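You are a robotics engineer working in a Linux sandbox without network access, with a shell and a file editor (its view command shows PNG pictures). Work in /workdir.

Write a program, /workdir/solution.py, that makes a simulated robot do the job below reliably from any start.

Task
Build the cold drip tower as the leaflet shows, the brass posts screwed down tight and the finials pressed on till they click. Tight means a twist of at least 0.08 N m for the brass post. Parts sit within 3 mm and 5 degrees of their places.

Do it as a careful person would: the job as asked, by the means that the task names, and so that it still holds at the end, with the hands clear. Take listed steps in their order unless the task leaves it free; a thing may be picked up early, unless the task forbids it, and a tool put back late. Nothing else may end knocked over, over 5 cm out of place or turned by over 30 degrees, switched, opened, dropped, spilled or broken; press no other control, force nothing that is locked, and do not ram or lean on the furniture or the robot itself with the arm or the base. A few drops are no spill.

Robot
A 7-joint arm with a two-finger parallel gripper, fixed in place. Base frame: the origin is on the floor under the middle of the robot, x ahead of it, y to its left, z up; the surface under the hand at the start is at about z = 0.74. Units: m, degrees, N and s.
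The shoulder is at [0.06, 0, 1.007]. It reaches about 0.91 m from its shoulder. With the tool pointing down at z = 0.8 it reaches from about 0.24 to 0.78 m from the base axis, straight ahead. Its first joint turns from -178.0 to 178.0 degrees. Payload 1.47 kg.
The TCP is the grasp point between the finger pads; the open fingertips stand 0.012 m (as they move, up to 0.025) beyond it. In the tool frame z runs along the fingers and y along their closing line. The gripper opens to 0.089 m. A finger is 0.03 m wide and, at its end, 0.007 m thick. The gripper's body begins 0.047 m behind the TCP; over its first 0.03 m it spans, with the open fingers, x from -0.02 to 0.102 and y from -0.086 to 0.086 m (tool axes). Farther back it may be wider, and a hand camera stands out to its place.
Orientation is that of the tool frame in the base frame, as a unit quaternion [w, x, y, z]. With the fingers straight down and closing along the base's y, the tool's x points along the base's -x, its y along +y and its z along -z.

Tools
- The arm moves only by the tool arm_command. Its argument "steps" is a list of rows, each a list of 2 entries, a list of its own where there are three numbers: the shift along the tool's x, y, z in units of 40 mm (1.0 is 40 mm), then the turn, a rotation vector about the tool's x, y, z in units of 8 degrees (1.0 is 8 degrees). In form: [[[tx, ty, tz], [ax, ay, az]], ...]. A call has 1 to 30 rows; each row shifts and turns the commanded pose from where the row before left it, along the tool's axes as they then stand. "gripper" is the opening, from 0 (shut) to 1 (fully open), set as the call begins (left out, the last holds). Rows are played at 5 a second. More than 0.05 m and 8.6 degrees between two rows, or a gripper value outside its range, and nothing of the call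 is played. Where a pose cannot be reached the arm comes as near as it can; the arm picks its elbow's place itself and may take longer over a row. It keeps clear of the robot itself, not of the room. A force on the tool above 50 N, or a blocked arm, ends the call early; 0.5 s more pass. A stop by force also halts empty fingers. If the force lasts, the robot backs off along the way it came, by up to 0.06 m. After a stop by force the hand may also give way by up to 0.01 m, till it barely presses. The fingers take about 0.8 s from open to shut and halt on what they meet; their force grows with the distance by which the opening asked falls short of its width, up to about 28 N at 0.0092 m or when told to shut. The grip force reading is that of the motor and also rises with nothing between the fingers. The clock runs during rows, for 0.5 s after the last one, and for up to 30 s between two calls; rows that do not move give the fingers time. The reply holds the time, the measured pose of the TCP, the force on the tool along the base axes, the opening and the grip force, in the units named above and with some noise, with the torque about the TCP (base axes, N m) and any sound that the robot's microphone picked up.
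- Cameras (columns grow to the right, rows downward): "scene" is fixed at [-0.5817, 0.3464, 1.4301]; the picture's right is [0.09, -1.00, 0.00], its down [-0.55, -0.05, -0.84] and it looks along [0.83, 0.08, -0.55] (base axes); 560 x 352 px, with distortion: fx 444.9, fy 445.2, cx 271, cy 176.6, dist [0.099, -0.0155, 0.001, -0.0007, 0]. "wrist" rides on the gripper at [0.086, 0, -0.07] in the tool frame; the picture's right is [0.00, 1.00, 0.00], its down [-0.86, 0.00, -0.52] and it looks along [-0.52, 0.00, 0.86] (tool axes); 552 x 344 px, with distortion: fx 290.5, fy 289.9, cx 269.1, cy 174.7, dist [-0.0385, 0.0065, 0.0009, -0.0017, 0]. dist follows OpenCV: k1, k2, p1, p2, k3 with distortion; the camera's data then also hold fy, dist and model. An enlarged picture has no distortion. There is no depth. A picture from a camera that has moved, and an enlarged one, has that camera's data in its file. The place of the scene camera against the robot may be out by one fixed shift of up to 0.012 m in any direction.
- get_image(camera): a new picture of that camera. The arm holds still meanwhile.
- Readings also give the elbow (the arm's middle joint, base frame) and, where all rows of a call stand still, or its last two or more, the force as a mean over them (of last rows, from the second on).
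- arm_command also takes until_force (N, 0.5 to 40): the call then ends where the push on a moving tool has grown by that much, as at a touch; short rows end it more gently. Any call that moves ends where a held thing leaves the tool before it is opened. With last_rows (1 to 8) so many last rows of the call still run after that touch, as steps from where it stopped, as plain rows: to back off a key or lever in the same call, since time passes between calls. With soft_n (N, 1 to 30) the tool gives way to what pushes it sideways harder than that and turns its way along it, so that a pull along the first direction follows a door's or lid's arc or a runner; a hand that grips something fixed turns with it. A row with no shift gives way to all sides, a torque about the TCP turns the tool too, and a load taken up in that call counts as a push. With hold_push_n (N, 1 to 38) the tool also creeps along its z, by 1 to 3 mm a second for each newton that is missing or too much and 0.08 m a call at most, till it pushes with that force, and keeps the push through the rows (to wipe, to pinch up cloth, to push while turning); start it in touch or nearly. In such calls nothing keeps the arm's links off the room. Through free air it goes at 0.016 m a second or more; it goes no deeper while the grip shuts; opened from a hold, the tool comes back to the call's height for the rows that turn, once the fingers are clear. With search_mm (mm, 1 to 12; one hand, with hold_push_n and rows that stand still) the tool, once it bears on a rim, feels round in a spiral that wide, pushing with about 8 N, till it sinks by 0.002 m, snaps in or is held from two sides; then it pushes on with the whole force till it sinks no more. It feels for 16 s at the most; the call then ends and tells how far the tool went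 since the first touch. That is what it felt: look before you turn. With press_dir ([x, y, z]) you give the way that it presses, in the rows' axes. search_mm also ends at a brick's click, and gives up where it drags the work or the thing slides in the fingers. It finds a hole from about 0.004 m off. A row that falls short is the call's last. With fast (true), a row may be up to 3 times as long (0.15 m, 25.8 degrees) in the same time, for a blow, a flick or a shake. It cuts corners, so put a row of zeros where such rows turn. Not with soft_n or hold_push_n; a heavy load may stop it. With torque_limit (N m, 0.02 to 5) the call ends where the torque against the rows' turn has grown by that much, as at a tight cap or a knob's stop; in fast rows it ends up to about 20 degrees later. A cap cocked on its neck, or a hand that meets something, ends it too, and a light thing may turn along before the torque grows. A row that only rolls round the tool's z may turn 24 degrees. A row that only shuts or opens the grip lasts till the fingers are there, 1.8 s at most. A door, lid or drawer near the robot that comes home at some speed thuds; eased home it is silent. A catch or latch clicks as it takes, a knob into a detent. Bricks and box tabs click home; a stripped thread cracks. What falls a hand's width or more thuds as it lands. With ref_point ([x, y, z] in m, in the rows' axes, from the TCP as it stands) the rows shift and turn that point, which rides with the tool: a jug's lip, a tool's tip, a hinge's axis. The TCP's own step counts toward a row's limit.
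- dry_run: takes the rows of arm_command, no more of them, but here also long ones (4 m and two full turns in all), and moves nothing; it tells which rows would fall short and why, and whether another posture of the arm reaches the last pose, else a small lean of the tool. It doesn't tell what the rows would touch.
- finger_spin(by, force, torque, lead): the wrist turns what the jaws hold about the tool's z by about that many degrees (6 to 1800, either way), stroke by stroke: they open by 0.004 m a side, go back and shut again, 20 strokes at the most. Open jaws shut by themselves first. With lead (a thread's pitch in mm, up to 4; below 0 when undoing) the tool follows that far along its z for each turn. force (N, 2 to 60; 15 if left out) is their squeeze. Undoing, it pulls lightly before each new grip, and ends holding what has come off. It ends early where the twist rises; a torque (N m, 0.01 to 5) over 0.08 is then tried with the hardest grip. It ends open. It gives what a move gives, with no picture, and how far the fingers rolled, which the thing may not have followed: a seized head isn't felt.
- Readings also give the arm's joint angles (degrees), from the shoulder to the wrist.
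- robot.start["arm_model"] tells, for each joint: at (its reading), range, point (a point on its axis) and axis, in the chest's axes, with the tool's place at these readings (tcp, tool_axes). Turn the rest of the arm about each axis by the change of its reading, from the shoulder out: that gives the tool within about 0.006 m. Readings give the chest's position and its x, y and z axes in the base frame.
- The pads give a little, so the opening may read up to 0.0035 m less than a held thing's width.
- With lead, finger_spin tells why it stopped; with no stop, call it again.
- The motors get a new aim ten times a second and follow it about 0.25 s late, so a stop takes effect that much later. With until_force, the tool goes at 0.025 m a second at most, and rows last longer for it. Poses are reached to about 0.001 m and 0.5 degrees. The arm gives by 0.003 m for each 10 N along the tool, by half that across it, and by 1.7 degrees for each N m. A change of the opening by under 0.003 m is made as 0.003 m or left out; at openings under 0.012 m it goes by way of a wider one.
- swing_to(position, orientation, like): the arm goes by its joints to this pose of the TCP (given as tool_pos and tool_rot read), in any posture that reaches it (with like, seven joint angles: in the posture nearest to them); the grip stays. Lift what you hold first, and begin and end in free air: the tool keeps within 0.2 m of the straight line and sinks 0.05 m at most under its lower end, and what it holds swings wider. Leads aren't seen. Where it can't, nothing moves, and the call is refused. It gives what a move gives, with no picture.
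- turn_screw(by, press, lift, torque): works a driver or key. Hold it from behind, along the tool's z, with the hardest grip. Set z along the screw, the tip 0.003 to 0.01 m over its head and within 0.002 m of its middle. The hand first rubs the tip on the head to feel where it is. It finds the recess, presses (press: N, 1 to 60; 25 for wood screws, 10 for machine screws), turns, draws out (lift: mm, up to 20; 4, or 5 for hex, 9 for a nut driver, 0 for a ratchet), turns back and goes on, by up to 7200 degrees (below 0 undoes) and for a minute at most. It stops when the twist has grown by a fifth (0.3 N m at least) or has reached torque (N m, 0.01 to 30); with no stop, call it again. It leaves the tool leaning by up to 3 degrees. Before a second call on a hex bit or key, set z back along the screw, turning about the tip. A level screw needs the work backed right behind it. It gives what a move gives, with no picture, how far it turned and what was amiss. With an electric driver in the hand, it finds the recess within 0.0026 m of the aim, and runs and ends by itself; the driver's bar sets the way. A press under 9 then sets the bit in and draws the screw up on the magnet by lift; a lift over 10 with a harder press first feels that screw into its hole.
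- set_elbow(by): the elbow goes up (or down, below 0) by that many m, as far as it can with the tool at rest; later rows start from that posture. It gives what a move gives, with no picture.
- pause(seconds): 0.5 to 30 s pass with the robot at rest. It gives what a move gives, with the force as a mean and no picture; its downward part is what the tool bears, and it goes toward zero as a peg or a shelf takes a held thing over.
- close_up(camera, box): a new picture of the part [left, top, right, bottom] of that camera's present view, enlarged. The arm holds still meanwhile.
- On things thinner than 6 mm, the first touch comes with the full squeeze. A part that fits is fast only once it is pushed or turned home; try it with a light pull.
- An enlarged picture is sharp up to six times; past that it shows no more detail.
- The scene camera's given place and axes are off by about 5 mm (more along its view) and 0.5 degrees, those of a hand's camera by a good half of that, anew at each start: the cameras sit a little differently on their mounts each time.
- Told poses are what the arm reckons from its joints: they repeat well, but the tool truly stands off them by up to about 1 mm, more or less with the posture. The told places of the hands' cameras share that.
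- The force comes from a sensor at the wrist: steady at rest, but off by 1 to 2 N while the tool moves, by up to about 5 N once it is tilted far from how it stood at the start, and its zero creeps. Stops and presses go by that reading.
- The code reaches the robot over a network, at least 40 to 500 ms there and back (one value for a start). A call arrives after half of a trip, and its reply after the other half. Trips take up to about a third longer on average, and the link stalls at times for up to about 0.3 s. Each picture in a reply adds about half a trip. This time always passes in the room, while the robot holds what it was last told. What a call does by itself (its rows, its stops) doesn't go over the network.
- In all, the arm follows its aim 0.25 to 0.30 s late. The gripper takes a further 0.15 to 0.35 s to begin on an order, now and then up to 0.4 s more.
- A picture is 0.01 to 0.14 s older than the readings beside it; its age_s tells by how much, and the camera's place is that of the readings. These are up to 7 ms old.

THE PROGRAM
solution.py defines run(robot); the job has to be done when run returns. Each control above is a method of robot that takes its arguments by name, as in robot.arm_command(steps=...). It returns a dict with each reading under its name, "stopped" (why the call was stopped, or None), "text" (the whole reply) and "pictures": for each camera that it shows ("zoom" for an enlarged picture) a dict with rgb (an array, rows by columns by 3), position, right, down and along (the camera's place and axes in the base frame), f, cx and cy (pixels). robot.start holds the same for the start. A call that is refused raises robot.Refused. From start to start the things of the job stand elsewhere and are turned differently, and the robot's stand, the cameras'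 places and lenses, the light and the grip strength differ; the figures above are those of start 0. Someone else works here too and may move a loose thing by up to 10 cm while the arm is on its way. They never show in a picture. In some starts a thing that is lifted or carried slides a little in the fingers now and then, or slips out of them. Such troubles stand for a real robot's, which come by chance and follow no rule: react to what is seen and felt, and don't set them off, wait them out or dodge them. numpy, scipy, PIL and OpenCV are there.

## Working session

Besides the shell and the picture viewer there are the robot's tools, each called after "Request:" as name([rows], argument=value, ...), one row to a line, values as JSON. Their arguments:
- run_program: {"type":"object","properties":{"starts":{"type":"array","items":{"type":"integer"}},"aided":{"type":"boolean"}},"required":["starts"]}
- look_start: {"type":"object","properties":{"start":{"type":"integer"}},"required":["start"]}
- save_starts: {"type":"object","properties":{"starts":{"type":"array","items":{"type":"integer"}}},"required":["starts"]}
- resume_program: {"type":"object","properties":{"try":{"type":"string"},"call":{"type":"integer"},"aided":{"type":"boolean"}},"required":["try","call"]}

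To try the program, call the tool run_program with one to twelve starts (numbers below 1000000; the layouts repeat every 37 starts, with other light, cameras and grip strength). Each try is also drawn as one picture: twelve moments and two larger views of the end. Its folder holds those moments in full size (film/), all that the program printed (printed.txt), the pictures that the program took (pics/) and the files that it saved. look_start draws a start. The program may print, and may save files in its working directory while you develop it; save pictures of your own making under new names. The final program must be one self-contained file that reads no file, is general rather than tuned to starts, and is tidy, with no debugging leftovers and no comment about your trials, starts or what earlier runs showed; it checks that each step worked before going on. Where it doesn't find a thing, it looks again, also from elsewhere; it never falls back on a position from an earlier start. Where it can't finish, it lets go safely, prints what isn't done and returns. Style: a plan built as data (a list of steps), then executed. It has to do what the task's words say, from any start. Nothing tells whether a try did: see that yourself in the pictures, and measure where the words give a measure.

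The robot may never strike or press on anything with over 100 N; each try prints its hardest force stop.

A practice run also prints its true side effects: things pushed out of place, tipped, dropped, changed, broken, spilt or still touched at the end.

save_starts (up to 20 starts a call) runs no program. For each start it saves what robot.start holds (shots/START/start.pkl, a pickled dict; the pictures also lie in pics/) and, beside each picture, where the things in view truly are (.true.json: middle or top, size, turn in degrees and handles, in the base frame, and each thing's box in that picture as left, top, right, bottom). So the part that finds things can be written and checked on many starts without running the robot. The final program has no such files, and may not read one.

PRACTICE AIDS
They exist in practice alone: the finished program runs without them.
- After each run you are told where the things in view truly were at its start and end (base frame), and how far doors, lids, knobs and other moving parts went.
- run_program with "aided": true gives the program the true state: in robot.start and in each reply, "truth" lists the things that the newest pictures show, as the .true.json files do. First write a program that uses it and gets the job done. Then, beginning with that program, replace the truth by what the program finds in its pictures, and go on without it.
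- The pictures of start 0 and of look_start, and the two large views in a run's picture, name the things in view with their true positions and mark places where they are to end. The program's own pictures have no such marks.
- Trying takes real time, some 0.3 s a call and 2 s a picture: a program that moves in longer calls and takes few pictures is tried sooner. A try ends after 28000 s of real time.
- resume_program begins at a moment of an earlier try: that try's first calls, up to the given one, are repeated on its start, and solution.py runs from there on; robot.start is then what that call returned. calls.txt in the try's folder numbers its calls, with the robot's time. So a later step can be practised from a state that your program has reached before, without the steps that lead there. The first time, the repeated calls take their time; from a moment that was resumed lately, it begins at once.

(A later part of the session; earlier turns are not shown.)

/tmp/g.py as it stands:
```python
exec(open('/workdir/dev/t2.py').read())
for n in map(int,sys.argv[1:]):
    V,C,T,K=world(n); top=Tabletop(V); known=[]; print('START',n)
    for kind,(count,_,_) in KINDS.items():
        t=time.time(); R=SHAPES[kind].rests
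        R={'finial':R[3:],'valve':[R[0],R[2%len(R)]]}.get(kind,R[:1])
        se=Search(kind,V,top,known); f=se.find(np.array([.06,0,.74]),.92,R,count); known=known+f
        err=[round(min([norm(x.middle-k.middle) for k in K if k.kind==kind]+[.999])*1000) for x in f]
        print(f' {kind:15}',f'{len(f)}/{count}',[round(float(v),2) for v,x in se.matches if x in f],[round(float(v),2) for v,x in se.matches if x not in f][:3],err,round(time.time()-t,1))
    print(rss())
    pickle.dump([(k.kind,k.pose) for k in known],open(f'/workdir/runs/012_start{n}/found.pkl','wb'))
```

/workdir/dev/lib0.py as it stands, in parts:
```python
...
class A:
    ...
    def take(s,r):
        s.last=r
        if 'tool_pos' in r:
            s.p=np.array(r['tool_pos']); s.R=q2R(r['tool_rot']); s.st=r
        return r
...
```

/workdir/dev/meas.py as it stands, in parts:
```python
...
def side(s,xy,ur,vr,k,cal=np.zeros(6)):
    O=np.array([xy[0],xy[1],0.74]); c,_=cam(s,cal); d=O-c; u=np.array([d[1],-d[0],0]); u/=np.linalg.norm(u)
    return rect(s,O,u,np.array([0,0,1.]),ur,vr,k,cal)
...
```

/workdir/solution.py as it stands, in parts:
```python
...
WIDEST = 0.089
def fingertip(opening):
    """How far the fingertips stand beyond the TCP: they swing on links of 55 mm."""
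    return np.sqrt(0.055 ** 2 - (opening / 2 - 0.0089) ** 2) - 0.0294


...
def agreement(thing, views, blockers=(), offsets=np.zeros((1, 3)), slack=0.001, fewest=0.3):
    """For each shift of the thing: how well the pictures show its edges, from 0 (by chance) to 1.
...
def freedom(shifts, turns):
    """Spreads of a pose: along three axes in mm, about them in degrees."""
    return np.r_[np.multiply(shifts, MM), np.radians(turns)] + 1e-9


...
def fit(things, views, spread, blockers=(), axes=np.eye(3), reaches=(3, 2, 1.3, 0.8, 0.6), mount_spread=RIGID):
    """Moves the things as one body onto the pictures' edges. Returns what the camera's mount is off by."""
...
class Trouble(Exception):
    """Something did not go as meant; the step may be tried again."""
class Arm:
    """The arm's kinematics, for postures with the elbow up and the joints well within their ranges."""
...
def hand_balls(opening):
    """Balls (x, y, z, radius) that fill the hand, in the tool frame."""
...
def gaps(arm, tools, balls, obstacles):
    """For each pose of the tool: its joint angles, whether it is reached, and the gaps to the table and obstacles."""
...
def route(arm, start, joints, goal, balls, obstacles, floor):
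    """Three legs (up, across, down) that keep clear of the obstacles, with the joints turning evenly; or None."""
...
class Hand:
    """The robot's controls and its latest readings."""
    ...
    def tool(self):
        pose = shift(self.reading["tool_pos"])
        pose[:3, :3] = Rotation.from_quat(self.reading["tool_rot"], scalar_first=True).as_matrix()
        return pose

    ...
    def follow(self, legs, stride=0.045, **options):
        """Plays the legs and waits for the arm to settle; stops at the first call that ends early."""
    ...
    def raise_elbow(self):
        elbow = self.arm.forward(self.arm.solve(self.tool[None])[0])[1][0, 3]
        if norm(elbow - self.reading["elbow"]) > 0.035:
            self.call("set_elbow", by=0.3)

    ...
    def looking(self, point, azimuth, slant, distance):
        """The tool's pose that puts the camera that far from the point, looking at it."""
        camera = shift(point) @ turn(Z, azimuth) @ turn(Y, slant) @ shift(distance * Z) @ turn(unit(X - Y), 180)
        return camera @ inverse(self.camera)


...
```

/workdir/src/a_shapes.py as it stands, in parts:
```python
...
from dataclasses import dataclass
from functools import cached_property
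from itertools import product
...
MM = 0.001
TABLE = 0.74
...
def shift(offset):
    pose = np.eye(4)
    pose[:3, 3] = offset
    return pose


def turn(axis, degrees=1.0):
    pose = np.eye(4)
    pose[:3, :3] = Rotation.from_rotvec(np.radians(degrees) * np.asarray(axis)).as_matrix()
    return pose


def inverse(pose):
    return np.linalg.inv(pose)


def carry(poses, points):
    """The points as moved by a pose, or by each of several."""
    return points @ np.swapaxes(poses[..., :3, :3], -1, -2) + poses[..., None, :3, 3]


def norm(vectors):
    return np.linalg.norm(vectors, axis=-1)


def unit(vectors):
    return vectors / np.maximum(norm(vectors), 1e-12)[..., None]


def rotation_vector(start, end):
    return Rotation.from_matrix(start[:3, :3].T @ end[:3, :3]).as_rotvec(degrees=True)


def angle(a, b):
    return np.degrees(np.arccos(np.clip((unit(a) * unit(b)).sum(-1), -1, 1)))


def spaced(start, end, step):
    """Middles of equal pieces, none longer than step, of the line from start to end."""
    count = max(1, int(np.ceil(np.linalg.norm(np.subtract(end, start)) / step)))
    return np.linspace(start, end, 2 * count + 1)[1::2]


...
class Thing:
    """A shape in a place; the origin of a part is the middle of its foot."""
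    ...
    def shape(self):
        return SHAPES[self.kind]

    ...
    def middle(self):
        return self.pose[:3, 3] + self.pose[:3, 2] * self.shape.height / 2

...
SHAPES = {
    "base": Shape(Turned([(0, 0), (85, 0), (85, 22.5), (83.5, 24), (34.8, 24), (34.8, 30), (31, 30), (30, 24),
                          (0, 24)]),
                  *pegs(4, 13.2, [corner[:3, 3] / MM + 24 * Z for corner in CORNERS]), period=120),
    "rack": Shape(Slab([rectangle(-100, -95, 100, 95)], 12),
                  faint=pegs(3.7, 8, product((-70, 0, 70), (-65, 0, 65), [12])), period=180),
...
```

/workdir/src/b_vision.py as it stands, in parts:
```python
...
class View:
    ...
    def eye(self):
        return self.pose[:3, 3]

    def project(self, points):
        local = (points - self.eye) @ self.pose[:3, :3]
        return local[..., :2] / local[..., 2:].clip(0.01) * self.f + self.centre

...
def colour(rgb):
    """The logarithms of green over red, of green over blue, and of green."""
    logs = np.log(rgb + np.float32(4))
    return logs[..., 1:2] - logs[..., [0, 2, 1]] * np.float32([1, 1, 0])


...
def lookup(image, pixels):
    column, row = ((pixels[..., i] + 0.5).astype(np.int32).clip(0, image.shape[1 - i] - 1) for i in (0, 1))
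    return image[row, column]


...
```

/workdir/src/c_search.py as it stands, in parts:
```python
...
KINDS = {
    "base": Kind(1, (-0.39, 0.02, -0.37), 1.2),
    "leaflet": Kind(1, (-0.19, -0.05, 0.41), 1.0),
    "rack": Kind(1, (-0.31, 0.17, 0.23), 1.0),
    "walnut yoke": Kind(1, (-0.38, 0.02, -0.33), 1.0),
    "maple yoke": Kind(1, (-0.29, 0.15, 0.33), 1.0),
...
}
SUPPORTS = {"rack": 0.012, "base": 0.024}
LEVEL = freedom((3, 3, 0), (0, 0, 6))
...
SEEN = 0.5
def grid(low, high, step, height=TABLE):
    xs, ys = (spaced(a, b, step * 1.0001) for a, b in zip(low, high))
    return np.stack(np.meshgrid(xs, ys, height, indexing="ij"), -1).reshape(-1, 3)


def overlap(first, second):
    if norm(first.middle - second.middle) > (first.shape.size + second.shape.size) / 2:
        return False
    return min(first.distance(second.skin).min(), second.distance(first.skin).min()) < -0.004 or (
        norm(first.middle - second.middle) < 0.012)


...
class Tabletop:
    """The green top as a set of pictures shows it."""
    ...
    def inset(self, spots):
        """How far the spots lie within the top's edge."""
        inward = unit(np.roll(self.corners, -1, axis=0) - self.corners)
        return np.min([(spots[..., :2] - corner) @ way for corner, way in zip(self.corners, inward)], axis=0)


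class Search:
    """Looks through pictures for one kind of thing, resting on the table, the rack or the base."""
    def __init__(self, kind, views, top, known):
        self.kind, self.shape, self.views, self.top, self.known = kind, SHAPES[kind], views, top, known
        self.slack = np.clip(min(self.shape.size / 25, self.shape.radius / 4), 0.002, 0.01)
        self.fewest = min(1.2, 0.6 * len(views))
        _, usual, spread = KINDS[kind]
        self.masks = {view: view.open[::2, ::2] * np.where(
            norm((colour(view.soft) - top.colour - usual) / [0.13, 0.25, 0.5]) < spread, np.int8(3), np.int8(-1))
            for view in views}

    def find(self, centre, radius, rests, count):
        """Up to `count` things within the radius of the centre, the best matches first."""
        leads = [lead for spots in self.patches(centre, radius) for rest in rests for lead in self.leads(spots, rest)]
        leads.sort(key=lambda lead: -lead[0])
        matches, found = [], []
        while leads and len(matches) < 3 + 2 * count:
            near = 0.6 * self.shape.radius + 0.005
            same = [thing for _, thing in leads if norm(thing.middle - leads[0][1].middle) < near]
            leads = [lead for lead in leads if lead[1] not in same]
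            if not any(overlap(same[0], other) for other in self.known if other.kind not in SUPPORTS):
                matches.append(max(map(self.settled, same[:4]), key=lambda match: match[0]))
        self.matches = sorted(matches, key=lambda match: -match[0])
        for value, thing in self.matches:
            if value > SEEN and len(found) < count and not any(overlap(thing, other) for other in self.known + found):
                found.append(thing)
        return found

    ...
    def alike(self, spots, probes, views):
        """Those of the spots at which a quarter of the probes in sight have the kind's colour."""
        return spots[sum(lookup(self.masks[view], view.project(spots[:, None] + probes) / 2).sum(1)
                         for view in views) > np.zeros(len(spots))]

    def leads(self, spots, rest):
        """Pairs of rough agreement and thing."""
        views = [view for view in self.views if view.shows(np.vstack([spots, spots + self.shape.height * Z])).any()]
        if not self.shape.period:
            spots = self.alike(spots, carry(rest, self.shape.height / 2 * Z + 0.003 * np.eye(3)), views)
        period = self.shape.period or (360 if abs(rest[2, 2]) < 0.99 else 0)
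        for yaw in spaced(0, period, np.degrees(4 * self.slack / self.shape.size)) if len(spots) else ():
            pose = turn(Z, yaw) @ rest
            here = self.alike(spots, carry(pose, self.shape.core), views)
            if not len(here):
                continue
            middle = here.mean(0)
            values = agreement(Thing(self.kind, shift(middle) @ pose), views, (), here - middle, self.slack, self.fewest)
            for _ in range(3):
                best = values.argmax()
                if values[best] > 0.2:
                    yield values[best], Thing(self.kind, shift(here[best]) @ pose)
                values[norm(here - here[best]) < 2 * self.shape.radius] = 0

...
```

```bash
cd /workdir && python3 - <<'E'
p='src/c_search.py'; s=open(p).read()
s=s.replace("""        if not self.shape.period:
            spots = self.alike(spots, carry(rest, self.shape.height / 2 * Z + 0.003 * np.eye(3)), views)
        period = self.shape.period or (360 if abs(rest[2, 2]) < 0.99 else 0)
""","""        period = self.shape.period
        if not period and abs(rest[2, 2]) < 0.99:
            period, spots = 360, self.alike(spots, carry(rest, self.shape.height / 2 * Z + 0.004 * np.eye(3)), views)
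""")
s=s.replace('''        """Those of the spots at which a quarter of the probes in sight have the kind's colour."""
        return spots[sum(lookup(self.masks[view], view.project(spots[:, None] + probes) / 2).sum(1)
                         for view in views) > np.zeros(len(spots))]
''','''        """Those of the spots at which enough of the probes in sight have the kind's colour."""
        found = np.array([lookup(self.masks[view], view.project(spots[:, None] + probes) / 2) for view in views])
        like, unlike = ((found == value).sum((0, 2)) for value in (1, -1))
        return spots[(like > 0.6 * len(probes) * self.share) & (like > self.share * (like + unlike))]
''')
s=s.replace("np.int8(3), np.int8(-1))","np.int8(1), np.int8(-1))")
s=s.replace("""        _, usual, spread = KINDS[kind]
""","""        _, usual, spread = KINDS[kind]
        self.share = 0.45 / spread
""")
s=s.replace("""        period = self.shape.period
        if not period and""","""        period = self.shape.period
        if not views:
            return
        if not period and""")
s=s.replace("0.002, 0.01)","0.002, 0.013)")
s=s.replace("def find(self, centre, radius, rests, count):","def find(self, centre, radius, rests, count, least):").replace("if value > SEEN and","if value > least and")
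open(p,'w').write(s)
s=open('/tmp/g.py').read()
s=s.replace("    for kind,(count,_,_) in KINDS.items():\n","    for least,(kind,(count,_,_)) in product((.68,.5),KINDS.items()):\n        count-=sum(k.kind==kind for k in known)\n        if not count: continue\n").replace("R,count)","R,count,least)")
open('/tmp/g.py','w').write(s)
E
python3 /tmp/g.py 41 9 > /tmp/o1 & python3 /tmp/g.py 45 42 > /tmp/o2; wait; cat /tmp/o1 /tmp/o2
```

```text
START 41
 base            1/1 [0.79] [0.14] [1] 3.4
 leaflet         1/1 [0.72] [0.42, 0.4, 0.33] [5] 6.5
 rack            1/1 [0.85] [0.2, 0.15, 0.04] [3] 8.4
 walnut yoke     1/1 [0.82] [] [0] 2.1
 maple yoke      0/1 [] [0.63, 0.17, 0.15] [] 3.1
 spreader        1/1 [0.96] [0.28, 0.27, 0.1] [1] 1.3
 flask           1/1 [0.81] [0.28, 0.28] [1] 0.9
 cup             1/1 [0.89] [0.3, 0.23, 0.22] [1] 1.7
 lid             1/1 [0.85] [0.5, 0.26, 0.2] [2] 2.2
 water cylinder  1/1 [0.74] [0.42, 0.42, 0.22] [0] 1.9
 sieve           1/1 [0.85] [0.34, 0.24, 0.23] [1] 1.8
 brew cylinder   0/1 [] [0.66, 0.24, 0.18] [] 2.3
 black post      3/3 [0.81, 0.81, 0.75] [0.28, 0.24, 0.22] [1, 0, 0] 2.0
 brass post      3/3 [0.82, 0.81, 0.77] [0.2, 0.17, 0.15] [71, 0, 1] 2.1
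 valve           1/1 [0.83] [0.26, 0.26, 0.25] [0] 5.1
 finial          3/3 [0.83, 0.77, 0.69] [0.53, 0.46, 0.32] [2, 0, 321] 4.9
 maple yoke      1/1 [0.63] [0.15] [2] 2.3
 brew cylinder   1/1 [0.66] [0.21, 0.16, 0.09] [1] 1.9
289
START 9
 base            1/1 [0.9] [] [0] 3.7
 leaflet         1/1 [0.7] [0.54, 0.44, 0.24] [3] 7.8
 rack            1/1 [0.89] [0.21, 0.19] [1] 3.5
 walnut yoke     1/1 [0.84] [] [1] 2.5
 maple yoke      1/1 [0.83] [0.13, 0.05] [0] 2.4
 spreader        1/1 [0.97] [0.34, 0.28, 0.26] [0] 1.4
 flask           1/1 [0.77] [0.43, 0.23, 0.14] [0] 1.0
 cup             1/1 [0.87] [0.38, 0.21, 0.2] [0] 1.9
 lid             1/1 [0.91] [0.51, 0.41, 0.28] [0] 1.5
 water cylinder  1/1 [0.81] [0.41, 0.37, 0.26] [1] 1.7
 sieve           1/1 [0.84] [0.27, 0.25, 0.23] [0] 1.5
 brew cylinder   1/1 [0.71] [0.23, 0.13, 0.1] [1] 1.7
 black post      3/3 [0.83, 0.78, 0.75] [0.31, 0.28, 0.27] [0, 0, 0] 1.3
 brass post      3/3 [0.83, 0.81, 0.75] [0.34, 0.28, 0.23] [70, 0, 0] 1.5
 valve           1/1 [0.81] [0.34, 0.24, 0.23] [0] 4.3
 finial          3/3 [0.81, 0.8, 0.71] [0.49, 0.47, 0.41] [0, 0, 91] 3.2
318
START 45
 base            1/1 [0.75] [] [2] 4.1
 leaflet         1/1 [0.72] [0.51, 0.41] [9] 7.5
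 rack            1/1 [0.89] [] [1] 3.5
 walnut yoke     1/1 [0.85] [] [0] 2.1
 maple yoke      1/1 [0.85] [0.11] [1] 2.2
 spreader        1/1 [0.98] [0.35, 0.25, 0.25] [0] 1.3
 flask           0/1 [] [0.34, 0.19] [] 1.1
 cup             1/1 [0.89] [0.32, 0.23, 0.21] [0] 1.5
 lid             1/1 [0.89] [0.62, 0.46, 0.27] [0] 1.9
 water cylinder  0/1 [] [0.51, 0.4, 0.19] [] 2.1
 sieve           1/1 [0.88] [0.45, 0.16, 0.14] [0] 1.5
 brew cylinder   1/1 [0.75] [0.23, 0.18, 0.16] [3] 2.3
 black post      3/3 [0.85, 0.81, 0.79] [0.28, 0.25, 0.15] [0, 0, 0] 2.0
 brass post      3/3 [0.82, 0.8, 0.78] [0.18, 0.12, 0.11] [70, 0, 0] 2.0
 valve           1/1 [0.78] [0.33, 0.31, 0.29] [0] 5.9
 finial          3/3 [0.84, 0.73, 0.73] [0.43, 0.37, 0.36] [1, 215, 0] 5.2
 flask           0/1 [] [0.34, 0.19] [] 1.0
 water cylinder  0/1 [] [0.18, 0.16, 0.14] [] 2.3
293
START 42
 base            1/1 [0.81] [] [1] 3.2
 leaflet         1/1 [0.81] [0.51, 0.36, 0.25] [2] 5.6
 rack            1/1 [0.88] [0.03] [2] 4.8
 walnut yoke     1/1 [0.84] [] [0] 2.4
 maple yoke      1/1 [0.82] [] [2] 2.2
 spreader        1/1 [0.98] [0.65, 0.38, 0.21] [0] 1.7
 flask           1/1 [0.85] [0.36, 0.23] [0] 0.9
 cup             1/1 [0.92] [0.28, 0.21, 0.2] [0] 1.8
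 lid             1/1 [0.91] [0.48, 0.23, 0.16] [1] 1.7
 water cylinder  1/1 [0.79] [0.54, 0.41, 0.24] [0] 1.8
 sieve           1/1 [0.91] [0.39, 0.33, 0.25] [1] 1.5
 brew cylinder   1/1 [0.75] [0.22, 0.18, 0.16] [1] 2.4
 black post      3/3 [0.82, 0.8, 0.8] [0.26, 0.24, 0.16] [0, 0, 0] 2.5
 brass post      3/3 [0.8, 0.8, 0.78] [0.19, 0.17, 0.13] [70, 0, 0] 2.2
 valve           0/1 [] [0.44, 0.25, 0.24] [] 4.7
 finial          2/3 [0.76, 0.73] [0.67, 0.41, 0.35] [193, 1] 3.8
 valve           0/1 [] [0.44, 0.28, 0.25] [] 3.6
 finial          1/1 [0.67] [0.41, 0.35, 0.33] [2] 2.8
320
```

```bash
cd /workdir && cat > src/e_holds.py <<'E'


# ---------------------------------------------------------------- choosing how to hold a part

def across(height, width, bite, out=0, spin=0):
    """A grip: its frame (the fingers close along y), the width there and how far the fingertips pass it."""
    return shift(np.array([out, 0, height]) * MM) @ turn(Z, spin), width * MM, bite * MM


YOKE_GRIPS = [across(7, 26, 4, 47), across(7, 26, 4, 47, 180)]
GRIPS = {
    "brass post": [across(73, 18, 10)],
    "black post": [across(90, 18, 10)],
    "walnut yoke": YOKE_GRIPS,
    "maple yoke": YOKE_GRIPS,
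    "flask": [across(67.5, 39.4, 4.5), across(36, 56, 10)],
    "brew cylinder": [across(56, 52, 11)],
    "sieve": [across(39.5, 54, 4)],
    "spreader": [across(13, 48, 4)],
    "finial": [across(18.5, 21.6, 7), (shift(0.0145 * Z) @ turn(X, 90), 0.029, 0.006)],
    "valve": [across(35, 38, 4)],
    "water cylinder": [across(56, 58, 11)],
    "lid": [across(21.5, 20, 6), across(10, 58, 3.5)],
}
SPARE = 0.011
BACK_OFF = 0.07


@dataclass(eq=False)
class Hold:
    """The tool's pose in a part's frame, and the opening there."""
    pose: np.ndarray
    width: float
    cost: float = 0

    @cached_property
    def balls(self):
        return np.vstack([hand_balls(self.width), hand_balls(self.width + SPARE)])


def fingers_at(frame, width, bite, lean=0, aside=0):
    return frame @ turn(Y, lean) @ turn(X, 180) @ shift([aside, 0, bite - fingertip(width)])


@cache
def holds(kind):
    """All holds in which nothing but the pads touches the part."""
    found = []
    for rank, (frame, width, bite) in enumerate(GRIPS[kind]):
        balls = hand_balls(width)
        for lean, aside in product(range(-180, 180, 15), (0, -0.01, 0.01)):
            pose = fingers_at(frame, width, bite, lean, aside)
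            if (SHAPES[kind].distance(carry(pose, balls[:, :3])) - balls[:, 3]).min() > -0.0008:
                found.append(Hold(pose, width, 0.5 * rank + 60 * abs(aside)))
    return found


def twins(thing):
    """The poses that look like the thing's; for a lying thing, the first has its y axis level."""
    pose = thing.pose
    if not thing.shape.period and abs(pose[2, 2]) < 0.999:
        pose = pose @ turn(Z, np.degrees(np.arctan2(pose[2, 1], pose[2, 0])))
    return np.array([pose @ turn(Z, spin) for spin in range(0, 360, thing.shape.period or 10)])


def shortfall(values, enough):
    return ((1 - values / enough).clip(0) ** 2).sum(-1)


def tilt_cost(tools):
    return (angle(tools[:, :3, 2], -Z) / 35) ** 2


Way = namedtuple("Way", "cost hold source grasp target release")


class Planner:
    """Finds holds that are within reach and clear of all other things, both where a part is and where it goes."""

    def __init__(self, arm, things):
        self.arm, self.things = arm, things
        self.station = cache(self.station)

    def costs(self, tools, hold, thing):
        """The cost of each pose of the tool, with the ways to it and from it; infinite where one is blocked."""
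        obstacles = [other for other in self.things if other is not thing]
        backs = [shift(-share * BACK_OFF * Z) for share in (0.3, 0.65, 1)]
        paths = [tools @ back for back in backs] + [shift(rise * Z) @ tools for rise in (0.015, 0.04, 0.08, 0.14)]
        paths += [shift(rise * Z) @ paths[2] for rise in (0.04, 0.09)]
        costs, free = np.full(len(tools), np.inf), np.arange(len(tools))
        for poses in (tools[None], np.array([tools, *paths])):
            count = len(poses)
            joints, reached, gap = gaps(self.arm, poses[:, free].reshape(-1, 4, 4), hold.balls, obstacles)
            joints, gap = joints.reshape(count, len(free), 7), gap.reshape(count, len(free), -1).min(0)
            room = np.minimum(joints - Arm.LOWEST, Arm.HIGHEST - joints).min(0)
            good = reached.reshape(count, -1).all(0) & (gap.min(1) > 0.0003) & (room[:, 6] > 180 - Arm.ROLL_LIMIT)
            values = (4 * shortfall(gap[:, :1], 0.003) + 3 * shortfall(gap[:, 1:], 0.012)
                      + 2 * shortfall(room[:, [0, 1, 3, 4, 5]], 15) + 0.5 * (joints[0, :, 6] / 160) ** 2)[good]
            free = free[good]
            if not len(free):
                return costs
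        costs[free] = values + tilt_cost(tools[free])
        return costs

    def station(self, thing, hold):
        """The cost and the tool's pose of the best way to have the thing in that hold (None: it is in the hand)."""
        if thing is None:
            return 0, None
        tools = twins(thing) @ hold.pose
        tools = tools[tools[:, 2, 2] < 0.3]
        costs = self.costs(tools, hold, thing) if len(tools) else [np.inf]
        best = np.argmin(costs)
        return costs[best], tools[best] if np.isfinite(costs[best]) else None

    def transfer(self, sources, choice, targets):
        """The best way from one of the sources to one of the targets in one of the holds, or None."""
        def least(things, hold):
            return min(0 if thing is None else tilt_cost(twins(thing) @ hold.pose).min() for thing in things)

        best = Way(np.inf, *[None] * 5)
        bounds = {hold: hold.cost + least(sources, hold) + least(targets, hold) for hold in choice if targets}
        for hold in sorted(bounds, key=bounds.get):
            if bounds[hold] > best.cost:
                break
            target = min(targets, key=lambda thing: self.station(thing, hold)[0])
            cost, release = self.station(target, hold)
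            for source in sources if release is not None else ():
                more, grasp = self.station(source, hold)
                if hold.cost + cost + more < best.cost:
                    best = Way(hold.cost + cost + more, hold, source, grasp, target, release)
        return best if best.hold else None

    def way(self, sources, choice, goal, parkings):
        """The way to the goal, or else to a parking place from which the part can be taken on in another hold."""
        targets = [goal]
        for _ in range(3):
            if way := self.transfer(sources, choice, targets):
                return way
            targets = [place for place in parkings if self.transfer([place], holds(goal.kind), targets)]
        raise Trouble(f"there is no room to take the {goal.kind} to its place")

    def parkings(self, kind, top):
        """Poses in which a part could rest at the roomiest places of the table."""
        spots = grid(top.corners.min(0), top.corners.max(0), 0.02, TABLE + 0.01)
        room = np.min([2 * top.inset(spots), *(thing.distance(spots) - 0.15 * thing.shape.height
                                               for thing in self.things)], axis=0)
        room = room.clip(None, 0.09) - 0.3 * np.abs(norm(spots - self.arm.foot) - 0.47)
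        places = []
        for _ in range(2):
            spot = spots[room.argmax()] - 0.01 * Z
            room[norm(spots - spot) < 0.15] = -1
            for rest in SHAPES[kind].rests[kind == "valve":]:
                period = SHAPES[kind].period or (360 if abs(rest[2, 2]) < 0.99 else 0)
                places += [Thing(kind, shift(spot) @ turn(Z, yaw) @ rest) for yaw in spaced(0, period, 45)]
        return [place for place in places if not any(overlap(place, thing) for thing in self.things)]
E
cat > src/f_job.py <<'E'


# ---------------------------------------------------------------- the plan

# Lengths in mm: the height of the part's foot in the finished tower, how far it slides over or into the part
# that it goes onto, and how far it may still stand proud after the step.
Step = namedtuple("Step", "action kind corner height onto depth proud", defaults=[0])
PLAN = [
    *(step for corner in range(3) for step in (Step("put", "brass post", corner, 24, "base", 13, 8),
                                               Step("screw", "brass post", corner, 24, "base", 13))),
    Step("put", "flask", None, 24, "base", 6),
    Step("put", "walnut yoke", None, 112, "brass post", 23),
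    Step("put", "brew cylinder", None, 110, "walnut yoke", 14),
    Step("put", "sieve", None, 144.5, "brew cylinder", 34),
    Step("put", "spreader", None, 179.5, "sieve", 8),
    *(Step("put", "black post", corner, 124, "brass post", 11) for corner in range(3)),
    Step("put", "maple yoke", None, 229, "black post", 23),
    *(step for corner in range(3) for step in (Step("put", "finial", corner, 241, "black post", 11, 5),
                                               Step("press", "finial", corner, 241, "black post", 11))),
    Step("put", "valve", None, 212, "maple yoke", 29),
    Step("put", "water cylinder", None, 251, "valve", 10),
    Step("put", "lid", None, 314, "water cylinder", 5),
]
ATTEMPTS = 7
TIGHT = 0.12

# Rings of views round the robot: radius, azimuths, slant, distance.
SURVEY = [(0.64, np.linspace(-66, 106, 8), -10, 0.43), (0.25, np.linspace(95, -55, 6), 22, 0.5)]
# Views of the base that show how the camera sits on its mount: azimuth, slant, distance, shift to the side.
CALIBRATION = [(145, 50, 0.3, 0.05), (-145, 8, 0.28, -0.05), (-120, 31, 0.25, 0.07), (-60, 31, 0.35, -0.12),
               (0, 31, 0.25, -0.05), (60, 31, 0.35, 0.12), (120, 31, 0.25, 0)]


def describe(step):
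    return f"{step.action} the {step.kind}" + ("" if step.corner is None else f" at corner {step.corner + 1}")


class Blocked(Trouble):
    """The hand can't get there; nothing has moved."""


class Workplace:
    """What stands where and what the hand holds; moves and looks that keep this up to date."""

    def __init__(self, robot):
        self.hand = Hand(robot)
        self.arm = self.hand.arm
        self.things, self.built = [], {}
        self.top = self.held = self.hold = self.focus = None

    @property
    def base(self):
        for thing in self.things:
            if thing.kind == "base":
                return thing
        raise Trouble("the base isn't found")

    @property
    def tower(self):
        return [self.base, *self.built.values()]

    def loose(self, kind):
        return [thing for thing in self.things if thing.kind == kind and thing not in self.built.values()]

    def lacking(self, kind):
        return KINDS[kind].count - sum(thing.kind == kind for thing in [*self.things, self.held] if thing)

    def bearing(self, point):
        return np.degrees(np.arctan2(*(point - self.arm.foot)[1::-1]))

    # ---- moving

    def check_grip(self):
        if self.held:
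            self.held.pose = self.hand.tool @ inverse(self.hold.pose)
            if self.hand.opening < self.hold.width - 0.007:
                kind, self.focus, self.held = self.held.kind, np.r_[self.held.middle[:2], TABLE], None
                raise Trouble(f"the {kind} slipped out of the fingers")

    def move(self, legs, **options):
        stopped = self.hand.follow(legs, **options)["stopped"]
        self.check_grip()
        if stopped:
            self.focus = np.r_[self.hand.tool[:2, 3], TABLE]
            raise Trouble(f"the arm was stopped: {stopped}")

    def slide(self, goal, stride=0.02):
        """Goes straight to the goal and makes sure that it is there."""
        for _ in range(3):
            self.move([[self.hand.tool, goal]], stride=stride)
            miss = norm(self.hand.tool[:3, 3] - goal[:3, 3])
            if miss < 0.0007:
                return
            log('   slide miss', miss, self.hand.joints)  #DEV
            if miss > 0.002:
                self.hand.raise_elbow()
        if miss > 0.003:
            raise Trouble("the arm fell short")

    def feel(self, goal, force, stride=0.004):
        """Goes toward the goal till it meets that force; returns how far short of it the tool has stayed."""
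        way = unit(goal[:3, 3] - self.hand.tool[:3, 3])
        self.hand.follow([[self.hand.tool, goal]], stride, until_force=force)
        self.check_grip()
        return (goal[:3, 3] - self.hand.tool[:3, 3]) @ way

    def travel(self, goal, opening=0.0):
        """Goes to the goal over all that stands in the way; an empty hand takes that opening at the end."""
        hand, floor = self.hand, 0.16 if any(thing.kind == "leaflet" for thing in self.things) else 0.27
        balls = np.vstack([hand_balls(hand.opening), hand_balls(hand.opening if self.held else opening)])
        if self.held:
            load = carry(inverse(self.hold.pose), self.held.shape.skin)
            balls, floor = np.vstack([balls, np.pad(load, ((0, 0), (0, 1)))]), 0.09
        column = np.array([shift(rise * Z) @ goal for rise in (0, 0.03, 0.06)])
        if gaps(self.arm, column, balls, self.things)[2].min() < 0:
            raise Blocked("there is no room for the hand")
        legs = route(self.arm, hand.tool, hand.joints, goal, balls, self.things, floor)
        if legs is None:
            raise Blocked("there is no free way for the hand")
        hand.raise_elbow()
        self.move(legs[:2])
        hand.raise_elbow()
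        self.move([[hand.tool, goal]], stride=0.03, **({} if self.held else {"gripper": min(1, opening / WIDEST)}))

    # ---- looking

    def views_from(self, choices, take):
        """A view from the first free pose of each choice."""
        views = []
        for poses in choices:
            for pose in poses:
                try:
                    self.travel(pose)
                except Blocked:
                    continue
                views.append(take())
                break
        return views

    def survey(self, offset):
        return self.views_from(
            ([self.hand.looking(self.arm.foot + radius * turn(Z, azimuth)[:3, 0], azimuth, slant, distance + more)
              for more in (0, 0.06, 0.12)]
             for radius, azimuths, slant, distance in SURVEY for azimuth in azimuths + offset), self.hand.wide_view)

    def views_round(self, point):
        return self.views_from(
            ([self.hand.looking(point, self.bearing(point) + share * azimuth, slant, distance) @ shift(-0.04 * X)
              for share, slant, distance in product((1, 0.5), (22, 0, -22), (0.32, 0.4, 0.48))]
             for azimuth in (-110, 0, 110)), self.hand.wide_view)

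    def calibrate(self):
        """Finds the camera's true place on the hand, and with it the base's studs."""
        base, hand = self.base, self.hand
        views = self.views_from(
            ([hand.looking(base.middle, self.bearing(base.middle) + azimuth, slant * share, distance) @ shift(side * Y)
              for share in (1, 0.6)] for azimuth, slant, distance, side in CALIBRATION),
            lambda: hand.view([base], 0.02))
        for reaches in ((8, 6, 4, 3, 2), (2, 1.5, 1, 0.8, 0.6)):
            hand.mount = hand.mount @ fit([base], views, freedom((5, 5, 0), (0, 0, 5)), reaches=reaches,
                                          mount_spread=freedom((4, 4, 4), (0.5, 0.5, 0.5)))
            base.pose = max((base.pose @ turn(Z, yaw) for yaw in range(-60, 60, 3)),
                            key=lambda pose: agreement(Thing("base", pose), views)[0])
        log('calibrated', len(views), agreement(base, views), hand.mount[:3, 3] * 1000, rotation_vector(np.eye(4), hand.mount))  #DEV
        if len(views) < 3 or agreement(base, views)[0] < 0.7:
            self.things.remove(base)
            hand.mount = np.eye(4)
            raise Trouble("the base isn't seen clearly")

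    def search(self, kinds, views, centre, radius):
        """Adds the lacking things that the views show: the clear ones first, and those that have fallen last."""
        for (least, fallen), kind in product(((0.68, False), (SEEN, False), (SEEN + 0.05, True)), kinds):
            usual = [rest for rest in SHAPES[kind].rests if round(angle(rest[:3, 2], Z), -1) in USUAL.get(kind, [0])]
            rests = [rest for rest in SHAPES[kind].rests if fallen != any(rest is other for other in usual)]
            if self.lacking(kind) and rests:
                search = Search(kind, views, self.top, self.things)
                self.things += search.find(centre, radius, rests, self.lacking(kind), least)
                log(' search', kind, least, self.lacking(kind), [round(float(v), 2) for v, _ in search.matches[:5]])  #DEV

    def begin(self):
        for offset in (0, 12, -6):
            views = self.survey(offset)
            self.top, self.things = Tabletop(views), []
            self.search(["base", "leaflet"], views, self.arm.foot, 0.95)
            try:
                self.calibrate()
            except Trouble as trouble:
                print(f"Looking again: {trouble}.")
                continue
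            for view in views:
                view.pose = view.told @ self.hand.mount
            for leaflet in self.loose("leaflet"):
                fit([leaflet], views, LEVEL)
            self.search(KINDS, views, self.arm.foot, 0.95)
            dump('survey', views, self)  #DEV
            return
        raise Trouble("the base isn't found")
E
cat > dev/hooks.py <<'E'


import pickle, time, resource
np.set_printoptions(precision=4, suppress=True, linewidth=200)
_T0 = time.time()
def log(*a): print(*a, flush=True)
def packview(v): return dict(png=cv2.imencode('.png', v.rgb)[1], f=v.f, centre=v.centre, told=v.told, pose=v.pose, open=np.packbits(v.open))
def dump(name, views, job, **more):
    pickle.dump(dict(views=[packview(v) for v in views], things=[(t.kind, t.pose) for t in job.things], mount=job.hand.mount,
                     corners=job.top.corners, colour=job.top.colour, start={k: v for k, v in job.hand.robot.start.items() if k != 'pictures'}, **more), open(f'{name}.pkl', 'wb'))
E
cat > dev/e8.py <<'E'


def run(robot):
    w = Workplace(robot)
    w.begin()
    log('lacking', {k: w.lacking(k) for k in KINDS if w.lacking(k)}, 'real', round(time.time() - _T0), 'cpu', round(time.process_time()), 'rss', resource.getrusage(resource.RUSAGE_SELF).ru_maxrss // 1024)
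E
python3 - <<'E'
p='/workdir/src/a_shapes.py'; s=open(p).read()
s=s.replace("from functools import cached_property","from functools import cache, cached_property")
open(p,'w').write(s)
p='/workdir/src/c_search.py'; s=open(p).read()
s=s.replace('SUPPORTS = {','USUAL = {"finial": [80], "valve": [0, 60]}\nSUPPORTS = {')
open(p,'w').write(s)
E
cat > build.sh <<'E'
#!/bin/bash
# usage: build.sh [dev files...]   (no args: final)
cd /workdir
if [ $# -eq 0 ]; then cat src/*.py | grep -v '#DEV' > solution.py; else cat src/*.py dev/hooks.py "$@" > solution.py; fi
python3 -m py_compile solution.py && wc -l solution.py
E
chmod +x build.sh; sed -i "s/log(' search', kind/if self.lacking(kind) or least < 0.6: log(' search', kind/" src/f_job.py; ./build.sh dev/e8.py; python3 -c "
exec(open('/workdir/solution.py').read())
for k in GRIPS: print(k,len(holds(k)),[round(float(angle(r[:3,2],Z))) for r in SHAPES[k].rests])"
```

```text
1226 solution.py
brass post 61 [0, 90]
black post 59 [0, 90]
walnut yoke 88 [0]
maple yoke 88 [0]
flask 93 [0, 180, 90]
brew cylinder 68 [0, 91, 180]
sieve 72 [0, 180, 81]
spreader 72 [0, 180]
finial 144 [0, 162, 180, 84]
valve 72 [0, 180, 59, 145]
water cylinder 58 [0, 180, 90]
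lid 87 [0, 143, 180, 90]
```

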